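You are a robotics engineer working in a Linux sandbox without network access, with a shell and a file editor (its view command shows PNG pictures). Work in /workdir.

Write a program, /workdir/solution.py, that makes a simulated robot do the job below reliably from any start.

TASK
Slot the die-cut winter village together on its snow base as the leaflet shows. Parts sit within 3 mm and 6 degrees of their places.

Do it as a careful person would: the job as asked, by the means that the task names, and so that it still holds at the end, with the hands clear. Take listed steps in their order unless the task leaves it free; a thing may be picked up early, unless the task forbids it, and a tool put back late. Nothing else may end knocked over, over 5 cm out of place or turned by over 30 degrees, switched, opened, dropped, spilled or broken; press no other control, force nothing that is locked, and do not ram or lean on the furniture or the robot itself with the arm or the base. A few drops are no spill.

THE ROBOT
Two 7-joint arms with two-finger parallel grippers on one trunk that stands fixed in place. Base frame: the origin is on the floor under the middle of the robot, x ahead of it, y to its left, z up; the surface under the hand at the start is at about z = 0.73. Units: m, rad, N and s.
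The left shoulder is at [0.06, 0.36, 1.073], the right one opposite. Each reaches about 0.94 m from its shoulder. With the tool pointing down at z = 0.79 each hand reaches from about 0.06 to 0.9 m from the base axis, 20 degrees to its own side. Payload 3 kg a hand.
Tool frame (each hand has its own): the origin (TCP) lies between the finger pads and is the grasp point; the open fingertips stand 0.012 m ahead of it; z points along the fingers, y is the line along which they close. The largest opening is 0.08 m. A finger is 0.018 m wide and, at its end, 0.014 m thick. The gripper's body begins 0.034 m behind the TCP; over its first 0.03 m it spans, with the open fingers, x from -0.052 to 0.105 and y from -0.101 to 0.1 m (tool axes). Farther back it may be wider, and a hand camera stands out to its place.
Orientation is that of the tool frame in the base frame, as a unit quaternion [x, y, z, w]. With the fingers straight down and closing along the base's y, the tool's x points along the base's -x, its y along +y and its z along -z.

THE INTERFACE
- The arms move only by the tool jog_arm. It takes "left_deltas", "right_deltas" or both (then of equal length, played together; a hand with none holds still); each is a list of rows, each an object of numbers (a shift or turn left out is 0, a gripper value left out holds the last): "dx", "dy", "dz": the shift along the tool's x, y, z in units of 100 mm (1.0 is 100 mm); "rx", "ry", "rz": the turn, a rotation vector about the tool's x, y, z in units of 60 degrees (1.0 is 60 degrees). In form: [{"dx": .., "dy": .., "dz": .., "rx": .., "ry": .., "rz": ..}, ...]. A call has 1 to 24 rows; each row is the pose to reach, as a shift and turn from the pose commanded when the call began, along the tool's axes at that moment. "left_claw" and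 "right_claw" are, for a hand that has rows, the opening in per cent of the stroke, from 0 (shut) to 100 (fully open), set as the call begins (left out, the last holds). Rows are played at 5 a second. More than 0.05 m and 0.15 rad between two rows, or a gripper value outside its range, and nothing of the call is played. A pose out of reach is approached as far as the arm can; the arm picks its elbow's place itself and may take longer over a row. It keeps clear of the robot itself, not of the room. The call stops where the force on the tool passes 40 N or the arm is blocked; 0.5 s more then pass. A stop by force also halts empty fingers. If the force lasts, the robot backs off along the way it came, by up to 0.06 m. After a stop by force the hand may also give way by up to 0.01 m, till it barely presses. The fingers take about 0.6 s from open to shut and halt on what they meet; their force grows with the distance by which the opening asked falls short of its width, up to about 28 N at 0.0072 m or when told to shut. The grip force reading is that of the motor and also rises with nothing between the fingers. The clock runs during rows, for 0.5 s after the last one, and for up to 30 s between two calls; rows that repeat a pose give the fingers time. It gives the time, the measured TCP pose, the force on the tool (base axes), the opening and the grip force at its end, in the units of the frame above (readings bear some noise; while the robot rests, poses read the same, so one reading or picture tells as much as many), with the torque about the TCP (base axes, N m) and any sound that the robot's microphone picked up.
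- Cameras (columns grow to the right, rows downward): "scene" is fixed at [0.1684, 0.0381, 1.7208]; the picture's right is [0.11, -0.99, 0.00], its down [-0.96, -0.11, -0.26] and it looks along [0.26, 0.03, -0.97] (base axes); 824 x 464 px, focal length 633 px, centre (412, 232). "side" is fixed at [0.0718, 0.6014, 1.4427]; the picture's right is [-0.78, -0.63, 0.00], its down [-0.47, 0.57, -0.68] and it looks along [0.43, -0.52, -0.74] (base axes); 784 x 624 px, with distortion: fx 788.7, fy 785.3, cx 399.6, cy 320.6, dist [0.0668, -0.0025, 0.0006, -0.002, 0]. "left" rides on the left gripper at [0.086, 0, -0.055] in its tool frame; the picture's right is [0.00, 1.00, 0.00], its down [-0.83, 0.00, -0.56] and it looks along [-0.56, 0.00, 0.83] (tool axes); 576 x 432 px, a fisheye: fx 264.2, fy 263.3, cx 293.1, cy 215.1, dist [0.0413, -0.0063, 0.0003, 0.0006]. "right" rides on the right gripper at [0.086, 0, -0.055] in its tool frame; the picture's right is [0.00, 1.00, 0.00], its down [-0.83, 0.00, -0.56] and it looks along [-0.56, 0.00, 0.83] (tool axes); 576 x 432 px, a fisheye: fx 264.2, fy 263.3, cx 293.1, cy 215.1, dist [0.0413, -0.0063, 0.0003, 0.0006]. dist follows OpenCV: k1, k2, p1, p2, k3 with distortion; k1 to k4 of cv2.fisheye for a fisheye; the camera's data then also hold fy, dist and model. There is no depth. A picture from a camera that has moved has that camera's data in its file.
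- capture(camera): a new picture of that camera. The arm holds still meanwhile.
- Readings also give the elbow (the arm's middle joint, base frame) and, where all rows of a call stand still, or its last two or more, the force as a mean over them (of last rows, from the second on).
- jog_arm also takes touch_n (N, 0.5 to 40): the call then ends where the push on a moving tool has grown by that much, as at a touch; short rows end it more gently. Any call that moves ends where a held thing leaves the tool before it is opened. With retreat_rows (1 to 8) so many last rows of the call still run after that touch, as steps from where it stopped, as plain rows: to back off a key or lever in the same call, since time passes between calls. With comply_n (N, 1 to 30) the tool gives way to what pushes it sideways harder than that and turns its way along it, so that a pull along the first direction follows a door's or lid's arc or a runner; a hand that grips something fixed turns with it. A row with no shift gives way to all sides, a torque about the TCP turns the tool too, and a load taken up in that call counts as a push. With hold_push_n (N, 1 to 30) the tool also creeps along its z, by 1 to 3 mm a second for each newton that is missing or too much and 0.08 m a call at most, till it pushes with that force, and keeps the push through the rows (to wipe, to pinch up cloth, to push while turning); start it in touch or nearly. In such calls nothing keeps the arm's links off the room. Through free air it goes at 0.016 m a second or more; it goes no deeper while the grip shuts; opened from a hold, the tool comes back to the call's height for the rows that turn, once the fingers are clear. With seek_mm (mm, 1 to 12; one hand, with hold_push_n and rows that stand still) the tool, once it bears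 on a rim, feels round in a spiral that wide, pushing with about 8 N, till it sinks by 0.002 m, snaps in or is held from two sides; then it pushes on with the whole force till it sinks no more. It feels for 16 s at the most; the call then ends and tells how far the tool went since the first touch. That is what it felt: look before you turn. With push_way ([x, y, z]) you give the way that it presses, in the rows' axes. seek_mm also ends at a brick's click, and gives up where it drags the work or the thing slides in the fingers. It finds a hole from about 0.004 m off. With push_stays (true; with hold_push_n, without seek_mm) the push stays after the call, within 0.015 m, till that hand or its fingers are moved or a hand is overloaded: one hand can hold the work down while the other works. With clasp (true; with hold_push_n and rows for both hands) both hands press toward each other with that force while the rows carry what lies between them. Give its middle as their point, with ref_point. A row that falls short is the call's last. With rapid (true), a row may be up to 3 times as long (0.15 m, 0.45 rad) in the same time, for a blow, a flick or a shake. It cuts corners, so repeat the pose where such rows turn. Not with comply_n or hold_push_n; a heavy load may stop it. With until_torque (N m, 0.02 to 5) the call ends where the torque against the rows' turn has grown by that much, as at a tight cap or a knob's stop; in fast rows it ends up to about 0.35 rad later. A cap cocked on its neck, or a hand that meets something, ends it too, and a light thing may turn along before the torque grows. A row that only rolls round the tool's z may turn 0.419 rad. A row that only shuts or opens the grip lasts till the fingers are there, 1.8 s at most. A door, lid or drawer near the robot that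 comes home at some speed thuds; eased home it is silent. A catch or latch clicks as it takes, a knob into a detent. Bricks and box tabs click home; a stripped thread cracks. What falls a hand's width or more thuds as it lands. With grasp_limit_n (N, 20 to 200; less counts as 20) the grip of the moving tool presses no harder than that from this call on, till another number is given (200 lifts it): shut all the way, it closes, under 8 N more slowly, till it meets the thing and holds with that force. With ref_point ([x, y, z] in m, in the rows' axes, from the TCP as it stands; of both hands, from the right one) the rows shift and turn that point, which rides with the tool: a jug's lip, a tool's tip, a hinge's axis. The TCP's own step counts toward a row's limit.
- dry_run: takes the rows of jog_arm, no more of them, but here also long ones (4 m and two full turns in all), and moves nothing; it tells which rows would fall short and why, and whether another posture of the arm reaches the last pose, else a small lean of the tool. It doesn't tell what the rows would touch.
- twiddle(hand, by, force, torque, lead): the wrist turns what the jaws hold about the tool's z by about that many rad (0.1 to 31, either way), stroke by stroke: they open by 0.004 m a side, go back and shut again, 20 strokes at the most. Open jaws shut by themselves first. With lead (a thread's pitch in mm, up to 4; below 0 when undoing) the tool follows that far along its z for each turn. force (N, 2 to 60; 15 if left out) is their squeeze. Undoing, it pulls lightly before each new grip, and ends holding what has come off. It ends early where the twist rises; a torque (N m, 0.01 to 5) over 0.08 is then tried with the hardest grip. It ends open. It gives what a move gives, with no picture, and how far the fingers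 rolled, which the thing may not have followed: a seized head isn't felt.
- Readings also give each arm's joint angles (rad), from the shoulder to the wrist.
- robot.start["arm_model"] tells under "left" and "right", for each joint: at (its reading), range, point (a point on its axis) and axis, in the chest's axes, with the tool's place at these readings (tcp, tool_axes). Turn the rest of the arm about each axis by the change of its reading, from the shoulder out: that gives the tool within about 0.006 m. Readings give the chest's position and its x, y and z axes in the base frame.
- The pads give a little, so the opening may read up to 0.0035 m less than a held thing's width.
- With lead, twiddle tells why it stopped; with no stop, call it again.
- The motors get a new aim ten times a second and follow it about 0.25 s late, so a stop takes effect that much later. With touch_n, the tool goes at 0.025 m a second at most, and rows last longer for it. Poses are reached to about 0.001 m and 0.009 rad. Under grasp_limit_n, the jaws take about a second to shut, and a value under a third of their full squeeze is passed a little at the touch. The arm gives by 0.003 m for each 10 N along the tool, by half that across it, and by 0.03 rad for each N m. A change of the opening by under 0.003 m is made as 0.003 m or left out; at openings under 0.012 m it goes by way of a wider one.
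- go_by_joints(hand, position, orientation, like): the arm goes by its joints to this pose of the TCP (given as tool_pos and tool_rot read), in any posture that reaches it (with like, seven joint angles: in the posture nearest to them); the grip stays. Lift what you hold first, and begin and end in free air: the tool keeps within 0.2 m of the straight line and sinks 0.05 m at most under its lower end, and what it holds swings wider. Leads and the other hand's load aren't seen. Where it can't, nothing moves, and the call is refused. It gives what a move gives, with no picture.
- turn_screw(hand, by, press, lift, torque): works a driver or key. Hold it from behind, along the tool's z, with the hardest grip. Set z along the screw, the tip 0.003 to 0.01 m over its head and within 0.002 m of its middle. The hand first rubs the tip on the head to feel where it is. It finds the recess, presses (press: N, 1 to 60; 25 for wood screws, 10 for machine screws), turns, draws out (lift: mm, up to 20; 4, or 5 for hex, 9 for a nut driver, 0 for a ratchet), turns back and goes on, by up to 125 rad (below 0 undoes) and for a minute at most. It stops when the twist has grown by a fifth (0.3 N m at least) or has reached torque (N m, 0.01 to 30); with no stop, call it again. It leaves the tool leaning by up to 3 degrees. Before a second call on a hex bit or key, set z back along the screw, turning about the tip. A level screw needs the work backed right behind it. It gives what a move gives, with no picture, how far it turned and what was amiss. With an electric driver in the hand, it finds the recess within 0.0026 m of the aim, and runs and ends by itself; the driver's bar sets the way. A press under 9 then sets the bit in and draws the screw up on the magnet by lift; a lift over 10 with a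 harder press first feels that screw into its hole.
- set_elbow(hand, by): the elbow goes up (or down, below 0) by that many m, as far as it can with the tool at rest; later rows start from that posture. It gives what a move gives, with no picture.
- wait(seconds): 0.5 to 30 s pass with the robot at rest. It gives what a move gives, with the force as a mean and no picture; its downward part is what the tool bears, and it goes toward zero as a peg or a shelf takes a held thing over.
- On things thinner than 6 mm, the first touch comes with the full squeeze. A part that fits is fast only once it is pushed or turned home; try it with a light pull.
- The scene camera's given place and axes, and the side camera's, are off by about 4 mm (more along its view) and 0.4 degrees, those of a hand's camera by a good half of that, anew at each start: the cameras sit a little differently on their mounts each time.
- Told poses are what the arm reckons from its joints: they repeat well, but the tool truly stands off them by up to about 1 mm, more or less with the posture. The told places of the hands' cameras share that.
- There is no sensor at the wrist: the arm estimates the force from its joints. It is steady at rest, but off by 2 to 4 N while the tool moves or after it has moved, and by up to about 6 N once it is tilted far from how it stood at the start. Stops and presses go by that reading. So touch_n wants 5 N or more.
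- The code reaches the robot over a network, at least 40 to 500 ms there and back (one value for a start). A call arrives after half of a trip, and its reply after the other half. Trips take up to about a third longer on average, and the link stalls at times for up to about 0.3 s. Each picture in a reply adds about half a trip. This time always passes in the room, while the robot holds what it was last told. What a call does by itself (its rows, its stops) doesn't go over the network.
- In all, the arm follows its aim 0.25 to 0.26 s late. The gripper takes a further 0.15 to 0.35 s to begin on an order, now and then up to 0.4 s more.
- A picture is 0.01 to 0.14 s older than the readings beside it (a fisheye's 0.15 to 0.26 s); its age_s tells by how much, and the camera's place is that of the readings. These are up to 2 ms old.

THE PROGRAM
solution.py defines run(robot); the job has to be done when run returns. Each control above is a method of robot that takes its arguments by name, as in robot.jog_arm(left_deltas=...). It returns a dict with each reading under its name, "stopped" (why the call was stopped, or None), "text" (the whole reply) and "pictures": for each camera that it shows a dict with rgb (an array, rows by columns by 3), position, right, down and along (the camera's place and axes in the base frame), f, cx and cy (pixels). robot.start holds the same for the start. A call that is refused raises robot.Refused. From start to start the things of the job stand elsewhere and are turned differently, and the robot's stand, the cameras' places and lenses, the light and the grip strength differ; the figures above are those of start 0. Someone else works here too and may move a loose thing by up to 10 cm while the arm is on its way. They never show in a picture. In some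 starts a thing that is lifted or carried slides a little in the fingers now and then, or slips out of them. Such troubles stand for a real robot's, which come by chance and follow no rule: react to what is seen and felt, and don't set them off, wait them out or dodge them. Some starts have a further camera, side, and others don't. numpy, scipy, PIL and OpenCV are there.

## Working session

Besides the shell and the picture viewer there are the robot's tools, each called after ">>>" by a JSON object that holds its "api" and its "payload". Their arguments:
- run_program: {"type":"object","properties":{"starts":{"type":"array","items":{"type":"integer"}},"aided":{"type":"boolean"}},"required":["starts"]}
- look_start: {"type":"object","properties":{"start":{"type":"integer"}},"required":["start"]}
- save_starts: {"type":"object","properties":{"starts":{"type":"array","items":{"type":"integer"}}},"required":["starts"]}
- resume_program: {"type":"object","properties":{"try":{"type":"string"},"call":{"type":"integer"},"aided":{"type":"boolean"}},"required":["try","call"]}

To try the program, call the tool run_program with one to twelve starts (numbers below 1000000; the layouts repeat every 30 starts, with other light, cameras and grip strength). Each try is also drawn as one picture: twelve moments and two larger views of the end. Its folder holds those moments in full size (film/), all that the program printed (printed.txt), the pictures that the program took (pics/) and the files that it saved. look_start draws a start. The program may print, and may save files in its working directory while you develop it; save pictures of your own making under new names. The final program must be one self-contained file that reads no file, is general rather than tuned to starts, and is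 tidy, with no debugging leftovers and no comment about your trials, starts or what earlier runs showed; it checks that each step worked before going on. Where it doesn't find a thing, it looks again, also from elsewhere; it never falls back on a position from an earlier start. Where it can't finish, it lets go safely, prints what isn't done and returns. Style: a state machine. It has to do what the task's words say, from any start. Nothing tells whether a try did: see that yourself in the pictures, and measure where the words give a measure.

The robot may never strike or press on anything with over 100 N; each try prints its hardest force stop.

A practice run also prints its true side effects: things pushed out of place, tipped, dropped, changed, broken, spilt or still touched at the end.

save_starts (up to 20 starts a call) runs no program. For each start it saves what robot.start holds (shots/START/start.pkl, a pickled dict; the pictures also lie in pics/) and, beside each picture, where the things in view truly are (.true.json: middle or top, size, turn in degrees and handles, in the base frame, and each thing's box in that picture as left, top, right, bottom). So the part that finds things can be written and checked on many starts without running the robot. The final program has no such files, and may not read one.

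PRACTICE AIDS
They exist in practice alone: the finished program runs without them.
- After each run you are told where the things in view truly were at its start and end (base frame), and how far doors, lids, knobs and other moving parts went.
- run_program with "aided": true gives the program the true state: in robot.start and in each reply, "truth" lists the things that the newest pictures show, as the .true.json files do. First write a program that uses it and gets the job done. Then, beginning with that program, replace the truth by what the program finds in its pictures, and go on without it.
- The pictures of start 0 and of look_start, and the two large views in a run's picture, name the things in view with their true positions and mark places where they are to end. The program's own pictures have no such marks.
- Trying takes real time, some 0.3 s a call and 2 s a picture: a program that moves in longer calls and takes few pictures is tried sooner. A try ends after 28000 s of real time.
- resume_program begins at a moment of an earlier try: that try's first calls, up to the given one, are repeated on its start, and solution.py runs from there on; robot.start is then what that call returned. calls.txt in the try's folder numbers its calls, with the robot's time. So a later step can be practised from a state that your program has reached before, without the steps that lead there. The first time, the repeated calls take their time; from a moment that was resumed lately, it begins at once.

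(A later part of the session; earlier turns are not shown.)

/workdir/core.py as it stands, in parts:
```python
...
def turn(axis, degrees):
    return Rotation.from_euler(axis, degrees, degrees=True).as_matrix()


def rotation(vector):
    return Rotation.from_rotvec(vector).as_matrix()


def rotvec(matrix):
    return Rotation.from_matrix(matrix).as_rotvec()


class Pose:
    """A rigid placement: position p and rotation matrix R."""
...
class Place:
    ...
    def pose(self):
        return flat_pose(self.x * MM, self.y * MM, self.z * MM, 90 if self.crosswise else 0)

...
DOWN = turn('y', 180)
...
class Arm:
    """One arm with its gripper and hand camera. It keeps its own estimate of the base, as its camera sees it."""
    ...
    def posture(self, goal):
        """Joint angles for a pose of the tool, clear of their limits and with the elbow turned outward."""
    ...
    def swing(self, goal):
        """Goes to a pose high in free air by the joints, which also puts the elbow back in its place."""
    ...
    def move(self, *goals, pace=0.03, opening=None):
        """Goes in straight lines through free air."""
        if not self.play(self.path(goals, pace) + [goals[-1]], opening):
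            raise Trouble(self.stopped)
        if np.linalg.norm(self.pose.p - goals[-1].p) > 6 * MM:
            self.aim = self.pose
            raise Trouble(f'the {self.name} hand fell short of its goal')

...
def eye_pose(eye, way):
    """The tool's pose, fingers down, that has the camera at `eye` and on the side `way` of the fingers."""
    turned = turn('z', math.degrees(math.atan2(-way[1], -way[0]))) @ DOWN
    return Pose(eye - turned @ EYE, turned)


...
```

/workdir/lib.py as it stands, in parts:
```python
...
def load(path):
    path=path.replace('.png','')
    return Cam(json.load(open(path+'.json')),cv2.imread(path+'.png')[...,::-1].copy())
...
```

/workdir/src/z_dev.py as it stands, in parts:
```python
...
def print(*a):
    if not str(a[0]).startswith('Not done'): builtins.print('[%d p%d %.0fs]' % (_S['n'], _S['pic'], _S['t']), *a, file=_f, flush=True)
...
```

>>> {"api": "run_program", "payload": {"starts": [2,4], "aided": true}}

```text
start 2: the program ran to its end; ended at 260 s after 146 calls; force stops 0; side effects: none; picture: runs/010_start2/film.png
truly, at the start (base frame, m): night sky backdrop middle [0.66, 0.267, 0.798], turned -90.0 degrees; red cottage side middle [0.45, 0.31, 0.768], turned -90.0 degrees; red cottage gable middle [0.52, 0.224, 0.78], turned -90.0 degrees; red cottage side middle [0.45, -0.322, 0.768], turned -90.0 degrees; red cottage gable middle [0.66, -0.3, 0.78], turned -90.0 degrees; blue cottage side middle [0.45, 0.224, 0.768], turned -90.0 degrees; blue cottage gable middle [0.59, 0.31, 0.78], turned -90.0 degrees; blue cottage side middle [0.45, -0.192, 0.768], turned -90.0 degrees; blue cottage gable middle [0.52, -0.214, 0.78], turned -90.0 degrees; green forked fir half middle [0.52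, 0.31, 0.78], turned -90.0 degrees; teal starred fir half middle [0.59, 0.224, 0.786], turned -90.0 degrees; green forked fir half middle [0.59, -0.214, 0.78], turned -90.0 degrees; teal starred fir half middle [0.66, -0.214, 0.786], turned -90.0 degrees; green forked fir half middle [0.52, -0.3, 0.78], turned -90.0 degrees; teal starred fir half middle [0.59, -0.3, 0.786], turned -90.0 degrees; board snowman middle [0.45, -0.257, 0.776], turned -90.0 degrees
truly, at the end (base frame, m): night sky backdrop middle [0.648, 0.134, 0.803], turned -90.0 degrees; red cottage side middle [0.45, 0.31, 0.768], turned -90.0 degrees; red cottage gable middle [0.52, 0.224, 0.78], turned -90.0 degrees; red cottage side middle [0.45, -0.322, 0.768], turned -90.0 degrees; red cottage gable middle [0.66, -0.3, 0.78], turned -90.0 degrees; blue cottage side middle [0.45, 0.224, 0.768], turned -90.0 degrees; blue cottage gable middle [0.59, 0.31, 0.78], turned -90.0 degrees; blue cottage side middle [0.45, -0.192, 0.768], turned -90.0 degrees; blue cottage gable middle [0.52, -0.214, 0.78], turned -90.0 degrees; green forked fir half middle [0.52, 0.31, 0.78], turned -90.0 degrees; teal starred fir half middle [0.59, 0.224, 0.786], turned -90.0 degrees; green forked fir half middle [0.59, -0.214, 0.78], turned -90.0 degrees; teal starred fir half middle [0.66, -0.214, 0.786], turned -90.0 degrees; green forked fir half middle [0.52, -0.3, 0.78], turned -90.0 degrees; teal starred fir half middle [0.59, -0.3, 0.786], turned -90.0 degrees; board snowman middle [0.45, -0.257, 0.776], turned -90.0 degrees

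start 4: the program ran to its end; ended at 235 s after 131 calls; force stops 0; side effects: none; picture: runs/010_start4/film.png
truly, at the start (base frame, m): night sky backdrop middle [0.56, 0.267, 0.798], turned -90.0 degrees; red cottage side middle [0.35, 0.31, 0.768], turned -90.0 degrees; red cottage gable middle [0.42, 0.224, 0.78], turned -90.0 degrees; red cottage side middle [0.35, -0.322, 0.768], turned -90.0 degrees; red cottage gable middle [0.56, -0.3, 0.78], turned -90.0 degrees; blue cottage side middle [0.35, 0.224, 0.768], turned -90.0 degrees; blue cottage gable middle [0.49, 0.31, 0.78], turned -90.0 degrees; blue cottage side middle [0.35, -0.192, 0.768], turned -90.0 degrees; blue cottage gable middle [0.42, -0.214, 0.78], turned -90.0 degrees; green forked fir half middle [0.42, 0.31, 0.78], turned -90.0 degrees; teal starred fir half middle [0.49, 0.224, 0.786], turned -90.0 degrees; green forked fir half middle [0.49, -0.214, 0.78], turned -90.0 degrees; teal starred fir half middle [0.56, -0.214, 0.786], turned -90.0 degrees; green forked fir half middle [0.42, -0.3, 0.78], turned -90.0 degrees; teal starred fir half middle [0.49, -0.3, 0.786], turned -90.0 degrees; board snowman middle [0.35, -0.257, 0.776], turned -90.0 degrees
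truly, at the end (base frame, m): night sky backdrop middle [0.538, 0.005, 0.8], turned -90.0 degrees; red cottage side middle [0.489, 0.076, 0.77], turned 0.0 degrees; red cottage gable middle [0.42, 0.224, 0.78], turned -90.0 degrees; red cottage side middle [0.35, -0.322, 0.768], turned -90.0 degrees; red cottage gable middle [0.56, -0.3, 0.78], turned -90.0 degrees; blue cottage side middle [0.35, 0.224, 0.768], turned -90.0 degrees; blue cottage gable middle [0.49, 0.31, 0.78], turned -90.0 degrees; blue cottage side middle [0.35, -0.192, 0.768], turned -90.0 degrees; blue cottage gable middle [0.42, -0.214, 0.78], turned -90.0 degrees; green forked fir half middle [0.42, 0.31, 0.78], turned -90.0 degrees; teal starred fir half middle [0.49, 0.224, 0.786], turned -90.0 degrees; green forked fir half middle [0.49, -0.214, 0.78], turned -90.0 degrees; teal starred fir half middle [0.56, -0.214, 0.786], turned -90.0 degrees; green forked fir half middle [0.42, -0.3, 0.78], turned -90.0 degrees; teal starred fir half middle [0.49, -0.3, 0.786], turned -90.0 degrees; board snowman middle [0.447, -0.101, 0.778], turned -90.0 degrees
```

```bash
cd /workdir; tail -n 32 runs/010_start2/out.txt | cut -c1-230; echo; tail -n 42 runs/010_start4/out.txt | cut -c1-230
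```

```text
[72 p17 133s]   swing left [0.57, 0.48, 1.03] err [0.0, 0.0, -0.0] q[-1.94, 0.17, 1.74, 2.2, -0.2, 0.98, -1.66] elb[0.12, 0.42, 1.39]
[73 p17 135s]   swing right [0.49, -0.26, 0.97] err [-0.2, -0.0, -0.2] q[-1.83, 0.36, 2.05, 2.54, -0.44, 0.81, -1.01] elb[0.11, -0.45, 1.38]
[77 p18 142s]   swing right [0.66, -0.25, 0.97] err [-0.3, 0.6, 0.2] q[-0.38, 0.35, 0.6, 1.96, -0.24, 0.91, -1.22] elb[0.24, -0.38, 1.35]
[79 p19 143s] survey 18 min 0.65 [] [([-199.0, 261.0], np.float64(0.88)), ([-190.0, -60.0], np.float64(0.88))]
[81 p19 150s]   swing right [0.44, -0.29, 0.97] err [-0.6, 0.0, 0.3] q[-2.09, 0.51, 2.24, 2.7, -0.53, 0.85, -1.0] elb[0.06, -0.49, 1.37]
[83 p20 151s] locate backdrop at (53, 0) right SURVEY (0.62, np.float64(0.97)) moved [0.0, 0.0] yaw -0.0
[85 p20 154s]   swing right [0.49, -0.26, 0.97] err [0.2, -0.3, -0.4] q[-1.83, 0.35, 2.04, 2.54, -0.43, 0.82, -1.02] elb[0.11, -0.45, 1.38]
[89 p21 161s]   swing right [0.66, -0.25, 0.97] err [0.0, 0.2, -0.1] q[-0.38, 0.35, 0.6, 1.96, -0.24, 0.91, -1.22] elb[0.24, -0.38, 1.35]
[93 p22 168s]   swing right [0.57, -0.47, 1.03] err [-0.3, 0.0, 0.1] q[-1.91, 0.23, 1.74, 2.21, -0.28, 0.99, -1.58] elb[0.12, -0.44, 1.38]
[94 p22 170s]   swing left [0.48, 0.27, 0.97] err [-0.2, -0.6, -0.1] q[-1.93, 0.34, 2.13, 2.56, -0.41, 0.81, -1.05] elb[0.1, 0.44, 1.38]
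[98 p23 177s]   swing left [0.65, 0.26, 0.97] err [-0.3, -0.0, -0.1] q[-0.41, 0.33, 0.61, 1.98, -0.24, 0.91, -1.25] elb[0.23, 0.38, 1.35]
[100 p24 178s] survey 18 min 0.65 [] [([-199.0, 261.0], np.float64(0.87)), ([-189.0, -61.0], np.float64(0.89))]
[102 p24 185s]   swing left [0.57, 0.48, 1.03] err [0.0, -0.2, 0.4] q[-1.96, 0.17, 1.76, 2.2, -0.2, 0.98, -1.65] elb[0.12, 0.43, 1.39]
[103 p24 186s]   swing right [0.44, -0.29, 0.97] err [-0.3, -0.2, -0.2] q[-2.08, 0.51, 2.24, 2.69, -0.54, 0.86, -0.98] elb[0.06, -0.49, 1.37]
[105 p25 188s] locate backdrop at (53, 0) right SURVEY (0.62, np.float64(0.97)) moved [0.0, 0.0] yaw -0.0
[107 p25 191s]   swing right [0.49, -0.26, 0.97] err [0.4, -0.0, -0.0] q[-1.83, 0.35, 2.05, 2.54, -0.43, 0.82, -1.03] elb[0.11, -0.45, 1.38]
[111 p26 198s]   swing right [0.66, -0.25, 0.97] err [-0.1, 0.5, -0.1] q[-0.38, 0.35, 0.6, 1.96, -0.24, 0.91, -1.22] elb[0.24, -0.38, 1.35]
[115 p27 205s]   swing right [0.57, -0.47, 1.03] err [0.0, -0.1, -0.1] q[-1.9, 0.23, 1.74, 2.21, -0.28, 0.99, -1.58] elb[0.12, -0.44, 1.38]
[116 p27 207s]   swing left [0.48, 0.27, 0.97] err [-0.5, -1.1, -0.0] q[-1.93, 0.34, 2.13, 2.56, -0.41, 0.81, -1.06] elb[0.1, 0.44, 1.39]
[120 p28 214s]   swing left [0.65, 0.26, 0.97] err [0.1, -0.0, -0.0] q[-0.41, 0.33, 0.61, 1.98, -0.24, 0.9, -1.24] elb[0.23, 0.38, 1.35]
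[122 p29 215s] survey 18 min 0.65 [] [([-198.0, 261.0], np.float64(0.87)), ([-189.0, -59.0], np.float64(0.88))]
[124 p29 222s]   swing left [0.57, 0.48, 1.03] err [-0.3, -0.2, -0.0] q[-1.95, 0.18, 1.75, 2.2, -0.21, 0.98, -1.65] elb[0.12, 0.43, 1.39]
[125 p29 224s]   swing right [0.44, -0.29, 0.97] err [-0.6, -0.0, -0.8] q[-2.09, 0.51, 2.23, 2.7, -0.55, 0.85, -0.98] elb[0.06, -0.49, 1.37]
[127 p30 225s] locate backdrop at (53, 0) right SURVEY (0.62, np.float64(0.97)) moved [0.0, 0.0] yaw -0.0
[129 p30 228s]   swing right [0.49, -0.26, 0.97] err [0.4, 0.4, -0.2] q[-1.83, 0.35, 2.05, 2.54, -0.43, 0.82, -1.02] elb[0.11, -0.45, 1.38]
[133 p31 235s]   swing right [0.66, -0.25, 0.97] err [-0.5, 0.0, 0.1] q[-0.38, 0.34, 0.6, 1.96, -0.24, 0.91, -1.22] elb[0.24, -0.38, 1.35]
[137 p32 242s]   swing right [0.57, -0.47, 1.03] err [0.0, -0.3, -0.2] q[-1.9, 0.23, 1.74, 2.21, -0.27, 0.99, -1.58] elb[0.12, -0.44, 1.38]
[138 p32 244s]   swing left [0.48, 0.27, 0.97] err [-0.1, -0.8, -0.0] q[-1.92, 0.34, 2.12, 2.56, -0.4, 0.81, -1.06] elb[0.1, 0.45, 1.38]
[142 p33 251s]   swing left [0.65, 0.26, 0.97] err [0.3, -0.5, -0.5] q[-0.4, 0.33, 0.6, 1.97, -0.24, 0.91, -1.24] elb[0.23, 0.38, 1.35]
[144 p34 252s] survey 18 min 0.65 [] [([-199.0, 261.0], np.float64(0.88)), ([-189.0, -60.0], np.float64(0.88))]
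[146 p34 260s]   swing left [0.57, 0.48, 1.03] err [-0.2, 0.0, -0.1] q[-1.95, 0.17, 1.75, 2.2, -0.2, 0.98, -1.65] elb[0.12, 0.43, 1.39]
[146 p34 260s] cpu 49

[66 p16 124s]   feel False rest [0.6, 0.0, 0.0] F [0.0, -0.8, 0.2] w 3.1
[67 p16 127s]   feel False rest [0.2, -0.7, 1.5] F [-1.1, 0.1, 3.3] w 3.1
[71 p17 132s]   inspect backdrop at (53, 0) (0.96, np.float64(1.0)) [-0.0, -0.8, -0.8] [-0.3, -0.2, 0.0] mid [-0.1, -0.5, -0.8]
[71 p17 132s] backdrop at (53, 0): in
[73 p17 136s]   swing left [0.57, 0.48, 1.03] err [-1.0, 1.4, -0.0] q[-1.9, 0.26, 1.72, 2.2, -0.3, 1.0, -1.58] elb[0.11, 0.45, 1.38]
[74 p17 138s]   swing right [0.43, -0.22, 0.97] err [-0.7, 0.2, -0.2] q[-1.9, 0.48, 2.22, 2.67, -0.52, 0.84, -0.82] elb[0.09, -0.48, 1.38]
[76 p18 140s] locate snowman at (-38, -106) right GRASP (0.91, np.float64(1.0)) moved [0.9, -0.5] yaw -179.9
[78 p18 143s]   settle [-0.1, -0.3] -> [-0.1, -0.1] aim [0.1, 0.3]
[79 p18 145s]   feel False rest [-0.4, -0.6, -0.0] F [0.1, -0.5, -1.2] w 20.1
[80 p18 147s]   grasp w 2.5 hold [0.0, -0.1, 45.2] F [1.3, -0.4, -1.6] q[-1.82, -0.12, 2.35, 2.95, 0.67, 0.13, -1.7] elb[0.14, -0.28, 1.38]
[82 p18 152s]   carry [0.447, -0.102, 0.878] q[-1.43, -0.25, 2.06, 2.5, 0.42, 0.56, -1.28] elb[0.12, -0.24, 1.37]
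[84 p19 154s]   track True [1.02, 0.03] -0.06 (133, 146)
[85 p19 155s]   feel False rest [0.2, -0.6, 0.5] F [0.3, -1.0, -1.7] w 2.5
[88 p19 158s]   settle [-0.1, -0.4] -> [0.0, 0.3] aim [0.0, 0.1]
[89 p19 159s]   feel False rest [-0.0, 0.5, -0.1] F [0.0, -0.7, -1.7] w 2.5
[90 p19 163s]   feel False rest [0.1, -0.3, 1.2] F [-0.4, -0.8, 1.7] w 2.5
[94 p20 169s]   inspect snowman at (-38, -106) (0.93, np.float64(1.0)) [-0.0, -0.2, -2.0] [1.2, -1.1, 0.0] mid [-0.5, -0.6, -2.1]
[94 p20 169s] snowman at (-38, -106): in
[96 p20 173s]   swing right [0.57, -0.47, 1.03] err [-0.1, -0.7, 0.1] q[-1.91, 0.24, 1.74, 2.21, -0.28, 0.99, -1.58] elb[0.12, -0.44, 1.38]
[97 p20 175s]   swing left [0.43, 0.27, 0.97] err [-0.0, -0.6, 0.2] q[-2.07, 0.52, 2.26, 2.71, -0.54, 0.86, -0.93] elb[0.06, 0.49, 1.37]
[99 p21 176s] locate red side at (4, 70.5) left GRASP (0.89, np.float64(1.0)) moved [-0.3, 0.7] yaw -0.2
[100 p21 179s]   settle [0.1, 0.3] -> [0.1, 0.3] aim [-0.0, -0.0]
[101 p21 181s]   feel False rest [0.2, -0.1, 5.4] F [-1.0, -0.9, -0.2] w 20.1
[102 p21 183s]   grasp w 2.2 hold [0.0, 8.9, 35.3] F [-0.9, -0.8, -0.3] q[-0.58, 0.13, 0.49, 2.96, -0.8, 0.09, -0.87] elb[0.18, 0.39, 1.38]
[104 p21 190s]   carry [0.479, 0.075, 0.91] q[-1.18, -0.66, 1.76, 2.3, 0.88, 0.91, 0.0] elb[0.06, 0.14, 1.31]
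[106 p22 192s]   track True [0.6, 0.37] 0.1 (460, 491)
[107 p22 194s]   feel False rest [0.2, 0.6, 5.0] F [-2.0, -1.0, -0.9] w 2.2
[110 p22 197s]   settle [0.1, 0.5] -> [-0.3, -0.1] aim [-0.3, 0.0]
[111 p22 198s]   feel False rest [0.1, 0.1, 5.1] F [-0.5, 1.1, -0.8] w 2.2
[112 p22 201s]   feel False rest [-0.1, 0.4, 5.0] F [-0.6, -3.0, 0.2] w 2.2
[116 p23 207s]   inspect red side at (4, 70.5) (0.9, np.float64(1.0)) [-0.0, 0.3, 1.6] [-0.6, 1.1, 0.0] mid [0.3, 0.4, 1.6]
[116 p23 207s] red side at (4, 70.5): in
[118 p23 212s]   swing left [0.57, 0.48, 1.03] err [-0.4, 0.9, -0.2] q[-1.9, 0.26, 1.71, 2.2, -0.3, 1.0, -1.58] elb[0.12, 0.45, 1.38]
[119 p23 214s]   swing right [0.43, -0.29, 0.97] err [-0.3, 0.2, -0.4] q[-2.1, 0.54, 2.26, 2.72, -0.55, 0.86, -0.96] elb[0.05, -0.49, 1.37]
[121 p24 215s] locate red side at (4, 25.5) right GRASP (0.93, np.float64(1.0)) moved [0.2, -0.2] yaw -179.8
[123 p24 219s]   settle [-0.5, -0.2] -> [-0.0, -0.2] aim [0.5, 0.2]
[124 p24 221s]   feel False rest [0.2, -0.3, 5.2] F [0.0, 0.2, -1.6] w 19.5
[125 p24 224s]   grasp w 2.2 hold [0.0, 8.9, 35.2] F [0.0, 0.3, -1.5] q[-0.65, 0.14, 0.51, 2.96, -0.82, 0.09, -0.89] elb[0.18, -0.4, 1.38]
[127 p24 226s] CARRY: the right hand fell short of its goal
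[129 p24 229s] BACK_OFF: the right hand fell short of its goal
[131 p24 235s]   swing right [0.57, -0.47, 1.03] err [-0.2, -0.8, 0.1] q[-1.9, 0.24, 1.74, 2.2, -0.28, 1.0, -1.58] elb[0.12, -0.44, 1.38]
[131 p24 235s] cpu 16
```

View /workdir/runs/010_start2/film.png

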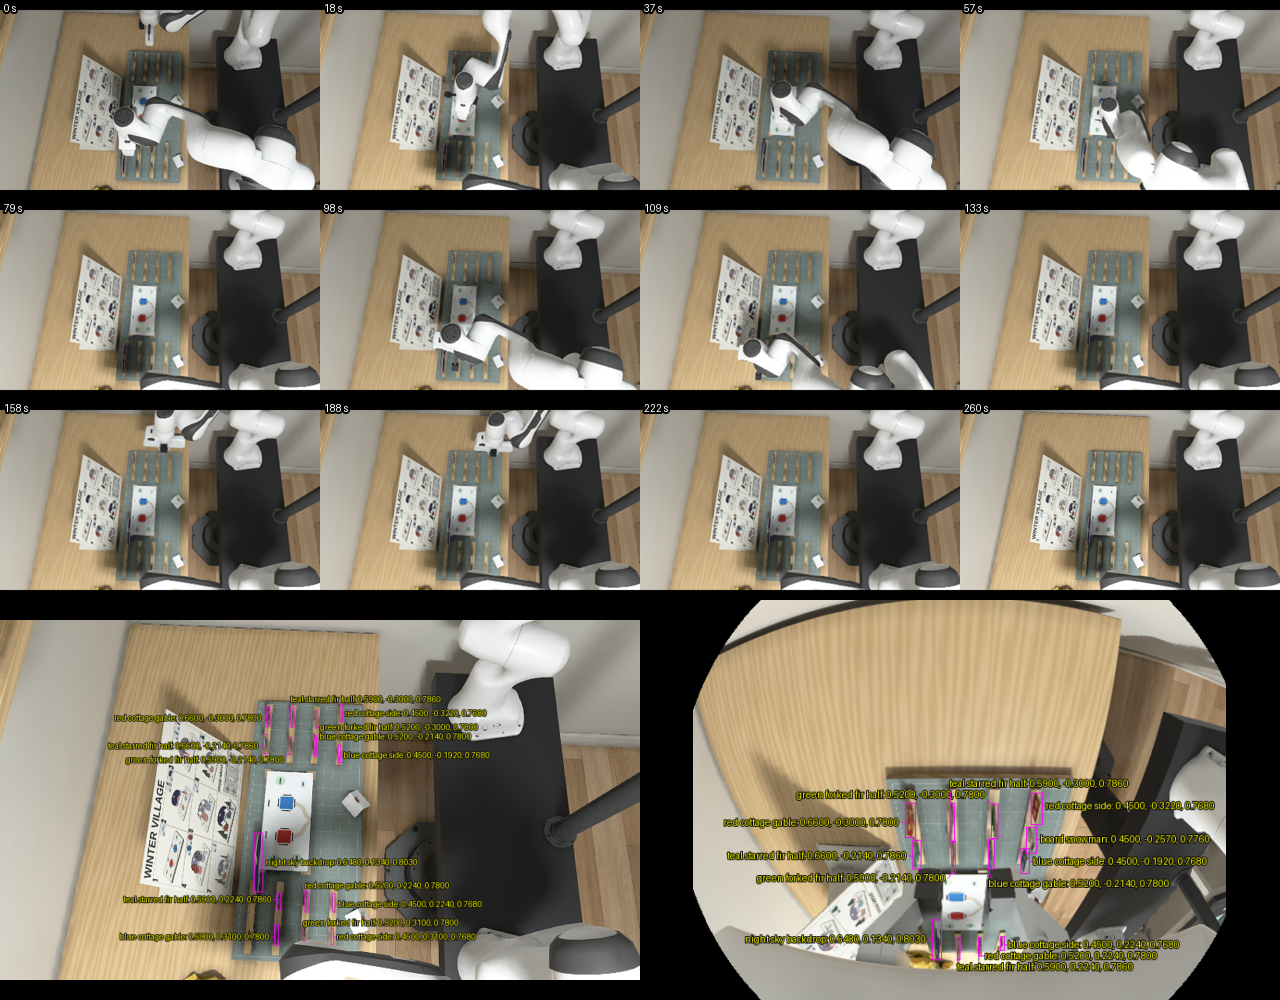

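```bash
cd /workdir; head -n 24 runs/010_start2/out.txt | grep -v swing | cut -c1-230; python - <<'E'
import pickle
L=pickle.load(open('runs/010_start4/log.pkl','rb'))
for n,name,kw,o in L:
    if n in (101,102,112,125,126,127,128,129) and name!='capture':
        print(n,name,kw,o['right_tool_pos'] if n>120 else o['left_tool_pos'],o['right_joint angles'] if n>120 else o['left_joint angles']); print('   ',o['text'][:330].replace('\n',' | '))
E
```

```text
[14 p5 27s]   feel True rest [0.6, -0.6, 19.0] F [0.6, 0.0, -1.1] w 0.0
[15 p5 29s] cal [-0.4, -1.0, -3.8] [0.5, 4.4, -4.4] [585.6, 5.2, 758.3] [-0.12, -0.01, 0.32] 0.21
[30 p10 57s]   feel True rest [-0.6, -0.1, 19.6] F [-0.5, 0.7, -0.1] w 0.0
[31 p10 59s] cal [-0.4, -0.2, -2.5] [-3.3, 2.7, -0.3] [584.9, 5.8, 758.3] [-0.06, -0.2, 0.1] 0.23
[48 p14 88s] survey 19 min 0.65 [] [([-199.0, 261.0], np.float64(0.87)), ([-189.0, -60.0], np.float64(0.89))]
[53 p15 99s] locate backdrop at (53, 0) left GRASP (0.96, np.float64(1.0)) moved [-0.3, 0.6] yaw 0.1
[57 p15 104s]   settle [0.2, 0.3] -> [0.1, 0.1] aim [0.2, 0.1]
[58 p15 106s]   feel False rest [0.0, 0.1, 0.4] F [-0.1, 0.8, 0.3] w 20.1
[59 p15 108s]   grasp w 2.3 hold [0.0, 0.0, 86.8] F [0.3, 0.6, 1.4] q[-0.52, 0.65, 0.7, 1.97, -0.61, 0.74, -1.02] elb[0.3, 0.43, 1.29]
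[61 p15 112s] STOP stopped in row 10 (left hand): the held thing left the tool; the commanded pose is now the measured one
[61 p15 112s] CARRY: stopped in row 10 (left hand): the held thing left the tool; the commanded pose is now the measured one
101 jog_arm {'touch_n': 8.0} [0.3499, 0.3185, 0.7915] [-0.579, 0.134, 0.492, 2.964, -0.798, 0.089, -0.873]
    t: 181.1 | left_tool_pos: [0.3499, 0.3185, 0.7915] | left_tool_rot: [0.71, 0.705, -0.001, -0.001] | left_wrist_force: [-1.0, -0.9, -0.2] | left_moment: [0.2, -0.23, 0.17] | left_width: 0.0201 | left_gripper_force: 0.1 | left_joint angles: [-0.579, 0.134, 0.492, 2.964, -0.798, 0.089, -0.873] | left_elbow: [0.1769, 0.39, 1.376] | right_tool_pos: [0
102 jog_arm {'left_claw': 0.0} [0.35, 0.3185, 0.7914] [-0.581, 0.134, 0.494, 2.964, -0.796, 0.089, -0.874]
    t: 183.2 | left_tool_pos: [0.35, 0.3185, 0.7914] | left_tool_rot: [0.71, 0.705, -0.001, -0.001] | left_wrist_force: [-0.9, -0.8, -0.3] | left_mean force: [-0.82, -0.82, -0.25] | left_moment: [0.19, -0.22, 0.18] | left_width: 0.0022 | left_gripper_force: 20.5 | left_joint angles: [-0.581, 0.134, 0.494, 2.964, -0.796, 0.089, -0.874] | left_elbow: [
112 jog_arm {'touch_n': 8.0} [0.4797, 0.0758, 0.7971] [-1.443, -0.808, 2.117, 2.262, 1.129, 0.757, -0.143]
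    t: 201.3 | left_tool_pos: [0.4797, 0.0758, 0.7971] | left_tool_rot: [-0.001, 1.0, -0.001, -0.002] | left_wrist_force: [-0.6, -3.0, 0.2] | left_moment: [0.21, -0.15, 0.17] | left_width: 0.0022 | left_gripper_force: 21.2 | left_joint angles: [-1.443, -0.808, 2.117, 2.262, 1.129, 0.757, -0.143] | left_elbow: [0.097, 0.0951, 1.2602] | right_tool_pos:
125 jog_arm {'right_claw': 0.0} [0.3503, -0.3314, 0.7912] [-0.649, 0.138, 0.511, 2.965, -0.82, 0.091, -0.894]
    t: 223.5 | left_tool_pos: [0.5703, 0.4789, 1.0333] | left_tool_rot: [0.707, 0.707, 0.001, 0.0] | left_wrist_force: [-0.3, -0.6, -0.2] | left_mean force: [-0.28, -0.62, -0.17] | left_moment: [0.09, -0.2, -0.06] | left_width: 0.0124 | left_gripper_force: 0.1 | left_joint angles: [-1.885, 0.251, 1.707, 2.199, -0.3, 0.998, -1.58] | left_elbow: [0.117
126 jog_arm {} [0.3503, -0.3314, 0.8048] [-0.944, 0.042, 0.939, 3.025, -0.326, 0.101, -1.251]
    t: 224.9 | left_tool_pos: [0.5703, 0.4789, 1.0334] | left_tool_rot: [0.707, 0.707, 0.001, 0.0] | left_wrist_force: [1.0, -1.5, -0.9] | left_moment: [0.15, -0.04, -0.1] | left_width: 0.0124 | left_gripper_force: 0.0 | left_joint angles: [-1.885, 0.251, 1.707, 2.199, -0.3, 0.998, -1.58] | left_elbow: [0.117, 0.45, 1.3819] | right_tool_pos: [0.3503,
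127 jog_arm {} [0.3503, -0.3313, 0.8057] [-0.974, 0.033, 0.986, 3.03, -0.265, 0.101, -1.293]
    t: 225.8 | left_tool_pos: [0.5703, 0.479, 1.0333] | left_tool_rot: [0.707, 0.707, 0.001, 0.001] | left_wrist_force: [0.1, -1.6, -0.9] | left_moment: [0.16, -0.17, -0.06] | left_width: 0.0124 | left_gripper_force: 0.0 | left_joint angles: [-1.885, 0.251, 1.707, 2.199, -0.3, 0.998, -1.58] | left_elbow: [0.117, 0.45, 1.3819] | right_tool_pos: [0.350
128 jog_arm {'right_claw': 15.0} [0.3504, -0.3314, 0.8056] [-0.972, 0.033, 0.986, 3.03, -0.265, 0.101, -1.292]
    t: 227.7 | left_tool_pos: [0.5703, 0.4789, 1.0333] | left_tool_rot: [0.707, 0.707, 0.001, 0.0] | left_wrist_force: [0.1, -1.8, -0.9] | left_mean force: [0.06, -1.75, -0.89] | left_moment: [0.17, -0.17, -0.07] | left_width: 0.0124 | left_gripper_force: 0.1 | left_joint angles: [-1.885, 0.251, 1.707, 2.199, -0.3, 0.998, -1.58] | left_elbow: [0.117,
129 jog_arm {} [0.3503, -0.3314, 0.8064] [-0.993, 0.024, 1.025, 3.032, -0.206, 0.101, -1.332]
    t: 228.8 | left_tool_pos: [0.5703, 0.479, 1.0333] | left_tool_rot: [0.707, 0.707, 0.001, 0.0] | left_wrist_force: [-0.2, -0.9, -1.0] | left_moment: [0.18, -0.15, -0.09] | left_width: 0.0124 | left_gripper_force: 0.1 | left_joint angles: [-1.885, 0.251, 1.707, 2.199, -0.3, 0.998, -1.58] | left_elbow: [0.117, 0.45, 1.3819] | right_tool_pos: [0.3503
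```

```bash
cd /workdir; cat > t_reach.py <<'E'
from core import *
import pickle,json,glob
class R: start=pickle.load(open('shots/4/start.pkl','rb'))
arm=Arm(R,'right')
print(np.round(arm.limits,2).tolist())
def fk(angles):
    chain, pivots = Pose(), []
    for pivot, spin in zip(arm.pivots, rotation(arm.axes * (angles - arm.model_angles)[:, None])):
        pivots.append(chain(pivot)); chain = chain @ Pose(pivot - spin @ pivot, spin)
    return chain @ arm.model_tool, np.array(pivots)
def sols(goal,n=40):
    rng=np.random.default_rng(0);out=[]
    lo,hi=arm.limits.T
    for k in range(n):
        def err(q):
            t,_=fk(q);m=np.minimum(q-lo,hi-q)
            return np.r_[(t.p-goal.p)*100,rotvec(t.R.T@goal.R)*30,np.maximum(.6-m,0)**2]
        f=least_squares(err,rng.uniform(lo+.1,hi-.1),bounds=(lo,hi),max_nfev=80)
        if np.abs(f.fun[:6]).max()<.02:
            q=f.x;m=np.minimum(q-lo,hi-q).min()
            if not any(np.abs(q-o[1]).max()<.3 for o in out): out.append((m,q,fk(q)[1][3]))
    return sorted(out,key=lambda o:-o[0])
if __name__=='__main__':
    print(np.round(fk(np.array([-0.649, 0.138, 0.511, 2.965, -0.82, 0.091, -0.894]))[1],3))
    for z in (.786,.88):
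        print(z)
        for m,q,e in sols(Pose([.35,-.331,z],turn('z',90)@DOWN)): print(' ',round(m,2),np.round(q,2),np.round(e,2))
    L=set()
    for s in range(30):
        t=json.load(open(glob.glob(f'shots/{s}/pics/*scene.true.json')[0]))
        t=t if isinstance(t,list) else t.get('things',t)
        b=[x for x in t if 'backdrop' in str(x.get('name'))]
        if b: L.add((round(b[0]['middle'][0]-.075,3),round(b[0]['middle'][1]-.262,3),s))
    print(sorted(L))
E
python t_reach.py
```

```text
[[-2.86, 2.86], [-1.73, 1.73], [-2.86, 2.86], [0.1, 3.04], [-2.86, 2.86], [-0.58, 3.12], [-3.65, 2.08]]
[[ 0.06  -0.36   1.073]
 [ 0.06  -0.36   1.073]
 [ 0.095 -0.386  1.386]
 [ 0.176 -0.397  1.376]
 [ 0.282 -0.387  0.998]
 [ 0.282 -0.387  0.998]
 [ 0.35  -0.332  0.891]]
0.786
  0.26 [ 0.49  0.4  -0.56  2.55 -2.43 -0.32  0.86] [ 0.24 -0.31  1.34]
  0.17 [ 1.55 -0.72 -1.9   2.86 -1.57  0.68 -0.45] [ 0.13 -0.59  1.29]
  0.17 [-1.59  0.72  1.24  2.86 -1.57  0.68 -0.45] [ 0.13 -0.59  1.29]
  0.17 [ 1.79  0.72 -1.24  2.86  1.57  0.68 -2.49] [ 0.09 -0.12  1.29]
  0.17 [-1.35 -0.72  1.9   2.86  1.57  0.68 -2.49] [ 0.09 -0.12  1.29]
  0.02 [-0.06  0.37  0.24  2.5   2.84 -0.29  2.02] [ 0.25 -0.35  1.34]
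0.88
  0.1 [ 1.19 -1.29 -1.46  2.94 -1.4   1.32 -0.59] [ 0.02 -0.67  1.17]
  0.1 [-1.95  1.29  1.68  2.94 -1.4   1.32 -0.59] [ 0.02 -0.67  1.17]
  0.1 [ 2.15  1.29 -1.68  2.94  1.4   1.32 -2.35] [-0.04 -0.06  1.17]
  0.1 [-0.99 -1.29  1.46  2.94  1.4   1.32 -2.35] [-0.04 -0.06  1.17]
  0.02 [-0.81  0.18  1.    2.52  2.84 -0.54  2.01] [ 0.18 -0.38  1.38]Traceback (most recent call last):
  File "/workdir/t_reach.py", line 33, in <module>
    if b: L.add((round(b[0]['middle'][0]-.075,3),round(b[0]['middle'][1]-.262,3),s))
                       ~~~~^^^^^^^^^^
KeyError: 'middle'
```

```bash
cd /workdir; head -c 500 shots/4/pics/*scene.true.json; echo; python - <<'E'
import pickle
s=pickle.load(open('shots/4/start.pkl','rb'))
print(s['arm_model']['right']['range'])
E
```

```text
{"time_s": 0.0, "things": [{"name": "night sky backdrop", "centre": [0.56, 0.267, 0.798], "size": [0.15, 0.003, 0.1], "yaw": -90.0, "tilt": 0, "foot_top_z": [0.747, 0.848], "box": [503, 330, 582, 339]}, {"name": "red cottage side", "centre": [0.35, 0.31, 0.768], "size": [0.041, 0.003, 0.041], "yaw": -90.0, "tilt": 0, "foot_top_z": [0.747, 0.788], "box": [549, 234, 572, 240]}, {"name": "red cottage gable", "centre": [0.42, 0.224, 0.78], "size": [0.048, 0.003, 0.064], "yaw": -90.0, "tilt": 0, "foo
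[[-2.86234, 2.86234], [-1.72788, 1.72788], [-2.86234, 2.86234], [0.10472, 3.03687], [-2.86234, 2.86234], [-0.57596, 3.12414], [-3.64774, 2.07694]]
```

```bash
cd /workdir; python - <<'E'
import json,glob
L={}
for s in range(30):
    for f in glob.glob(f'shots/{s}/pics/*.true.json'):
        t=json.load(open(f))['things']
        b=[x for x in t if 'backdrop' in x['name']]
        if b: L.setdefault((round(b[0]['centre'][0]-.075,3),round(b[0]['centre'][1]-.262,3)),set()).add(s)
for k in sorted(L): print(k,sorted(L[k]))
E
```

```text
(0.485, -0.045) [18, 25]
(0.485, 0.005) [1, 4, 9, 13, 20]
(0.485, 0.055) [0, 12, 14]
(0.485, 0.105) [5]
(0.535, -0.095) [16]
(0.535, -0.045) [21, 24]
(0.535, 0.005) [3, 11, 15, 26]
(0.535, 0.055) [6, 8]
(0.535, 0.105) [23]
(0.585, -0.045) [10, 17]
(0.585, 0.005) [2, 22]
(0.585, 0.055) [28]
(0.585, 0.105) [27]
(0.635, -0.095) [7]
(0.635, 0.005) [19]
(0.635, 0.055) [29]
```

```bash
cd /workdir; cat > x_post.py <<'E'

def run(robot):
    truth = robot.start['truth']
    things = truth['things'] if isinstance(truth, dict) else truth
    b = [t for t in things if 'backdrop' in t['name']][0]['centre']
    by = b[1] - .262; bx = b[0] - .075
    last = {}
    old = Arm.read
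    def read(self, reply):
        old(self, reply); last[self.name] = reply
    Arm.read = read
    L, R = Arm(robot, 'left'), Arm(robot, 'right')
    def say(a, tag, g):
        o = last[a.name]
        print(a.name[0], tag, np.round((a.pose.p - g.p) * 1000, 1).tolist(), np.round(o[a.name + '_joint angles'], 2).tolist(), np.round(o[a.name + '_elbow'], 2).tolist(), round(o['t']), 'leant' in o['text'])
    for a in (L, R): a.swing(eye_pose(np.array([0.57, by + a.side * 0.56, 1.09]), (0, a.side)))
    a, y = (L, by + .314) if by > 0.03 else (R, by - .336)
    Rm = turn('z', -a.side * 90) @ DOWN
    for drop in (0.06, 0.14, 0.22):
        g = Pose([bx - .055, y - a.side * .04, .97], Rm)
        a.swing(g); say(a, 'swing', g)
        a.read(robot.set_elbow(hand=a.name, by=-drop)); say(a, 'elbow', g)
        for tag, g in (('over', Pose([bx - .135, y, .97], Rm)), ('above', Pose([bx - .135, y, .81], Rm)), ('grasp', Pose([bx - .135, y, .787], Rm)), ('lift', Pose([bx - .135, y, .88], Rm)),
                       ('base', Pose([bx, by + a.side * .025, .9], DOWN)), ('seat', Pose([bx, by + a.side * .025, .79], DOWN)), ('up', Pose([bx, by + a.side * .025, .97], DOWN))):
            try: a.move(g)
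            except Trouble as t: print(t)
            say(a, tag, g)
E
cat core.py x_post.py > solution.py
```

```text
(no output)
```

>>> {"api": "run_program", "payload": {"starts": [5], "aided": true}}

```text
start 5: the program crashed; ended at 9 s after 2 calls; force stops 0; side effects: none; picture: runs/011_start5/film.png
truly, at the start (base frame, m): night sky backdrop middle [0.56, 0.367, 0.798], turned -90.0 degrees; red cottage side middle [0.35, 0.41, 0.768], turned -90.0 degrees; red cottage gable middle [0.42, 0.324, 0.78], turned -90.0 degrees; red cottage side middle [0.35, -0.222, 0.768], turned -90.0 degrees; red cottage gable middle [0.56, -0.2, 0.78], turned -90.0 degrees; blue cottage side middle [0.35, 0.324, 0.768], turned -90.0 degrees; blue cottage gable middle [0.49, 0.41, 0.78], turned -90.0 degrees; blue cottage side middle [0.35, -0.092, 0.768], turned -90.0 degrees; blue cottage gable middle [0.42, -0.114, 0.78], turned -90.0 degrees; green forked fir half middle [0.42, 0.41, 0.78], turned -90.0 degrees; teal starred fir half middle [0.49, 0.324, 0.786], turned -90.0 degrees; green forked fir half middle [0.49, -0.114, 0.78], turned -90.0 degrees; teal starred fir half middle [0.56, -0.114, 0.786], turned -90.0 degrees; green forked fir half middle [0.42, -0.2, 0.78], turned -90.0 degrees; teal starred fir half middle [0.49, -0.2, 0.786], turned -90.0 degrees; board snowman middle [0.35, -0.157, 0.776], turned -90.0 degrees
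truly, at the end (base frame, m): night sky backdrop middle [0.56, 0.367, 0.798], turned -90.0 degrees; red cottage side middle [0.35, 0.41, 0.768], turned -90.0 degrees; red cottage gable middle [0.42, 0.324, 0.78], turned -90.0 degrees; red cottage side middle [0.35, -0.222, 0.768], turned -90.0 degrees; red cottage gable middle [0.56, -0.2, 0.78], turned -90.0 degrees; blue cottage side middle [0.35, 0.324, 0.768], turned -90.0 degrees; blue cottage gable middle [0.49, 0.41, 0.78], turned -90.0 degrees; blue cottage side middle [0.35, -0.092, 0.768], turned -90.0 degrees; blue cottage gable middle [0.42, -0.114, 0.78], turned -90.0 degrees; green forked fir half middle [0.42, 0.41, 0.78], turned -90.0 degrees; teal starred fir half middle [0.49, 0.324, 0.786], turned -90.0 degrees; green forked fir half middle [0.49, -0.114, 0.78], turned -90.0 degrees; teal starred fir half middle [0.56, -0.114, 0.786], turned -90.0 degrees; green forked fir half middle [0.42, -0.2, 0.78], turned -90.0 degrees; teal starred fir half middle [0.49, -0.2, 0.786], turned -90.0 degrees; board snowman middle [0.35, -0.157, 0.776], turned -90.0 degrees
Traceback (most recent call last):
  File "solution.py", line 1083, in run
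    for a in (L, R): a.swing(eye_pose(np.array([0.57, by + a.side * 0.56, 1.09]), (0, a.side)))
                     ~~~~~~~^^^^^^^^^^^^^^^^^^^^^^^^^^^^^^^^^^^^^^^^^^^^^^^^^^^^^^^^^^^^^^^^^^^
  File "solution.py", line 654, in swing
    raise Trouble(self.stopped)
<run_path>.Trouble: stopped (right hand): the arm was blocked; the commanded pose is now the measured one
```

```bash
cd /workdir; cat runs/011_start5/calls.txt | cut -c1-500; python - <<'E'
import pickle,numpy as np
s=pickle.load(open('shots/5/start.pkl','rb'))
for k in ('left_tool_pos','left_joint angles','right_tool_pos','right_joint angles','right_elbow'): print(k,s[k])
E
```

```text
1 3.7 s go_by_joints
2 8.7 s go_by_joints
left_tool_pos [0.4696, 0.2253, 1.0619]
left_joint angles [0.161, -0.344, 0.148, 2.457, 0.059, 1.025, 0.271]
right_tool_pos [0.545, -0.1267, 1.0865]
right_joint angles [0.33, -0.04, 0.117, 2.075, 0.005, 1.107, 0.445]
right_elbow [0.1219, -0.3282, 1.3919]
```

View /workdir/runs/011_start5/film.png

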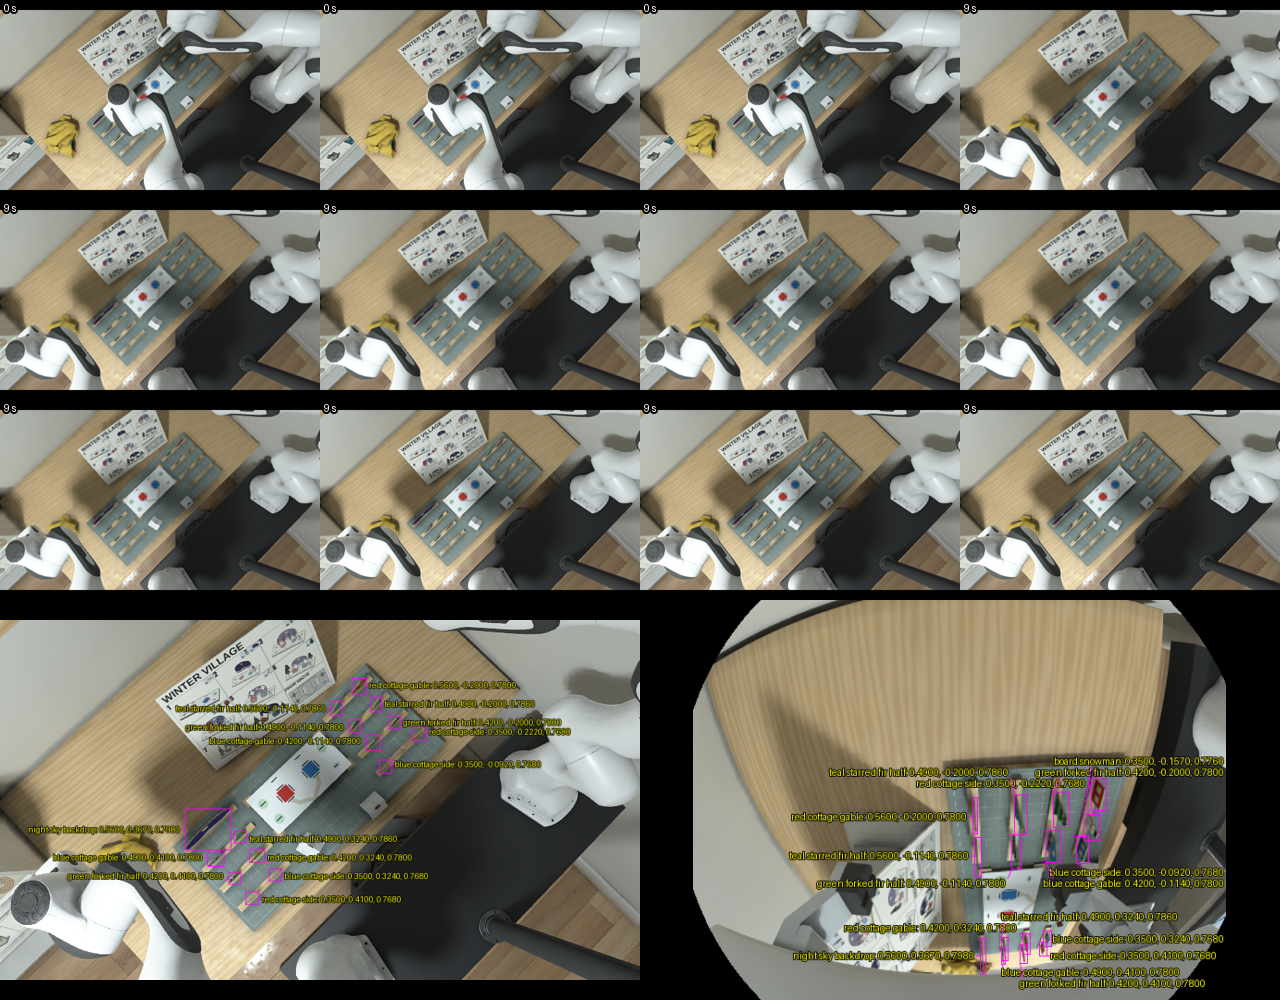

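```bash
cd /workdir; python - <<'E'
s=open('x_post.py').read()
s=s.replace("    for a in (L, R): a.swing(eye_pose(np.array([0.57, by + a.side * 0.56, 1.09]), (0, a.side)))\n","""    for a in (L, R):
        g = eye_pose(np.array([0.57, by + a.side * 0.56, 1.09]), (0, a.side))
        try: a.swing(g)
        except Trouble as t: print(t, np.round(a.posture(g), 2), [l for l in last[a.name]['text'].split('\\n') if 'left_' not in l and 'truth' not in l][:14])
        say(a, 'park', g)
""")
open('x_post.py','w').write(s)
E
cat core.py x_post.py > solution.py
```

```text
(no output)
```

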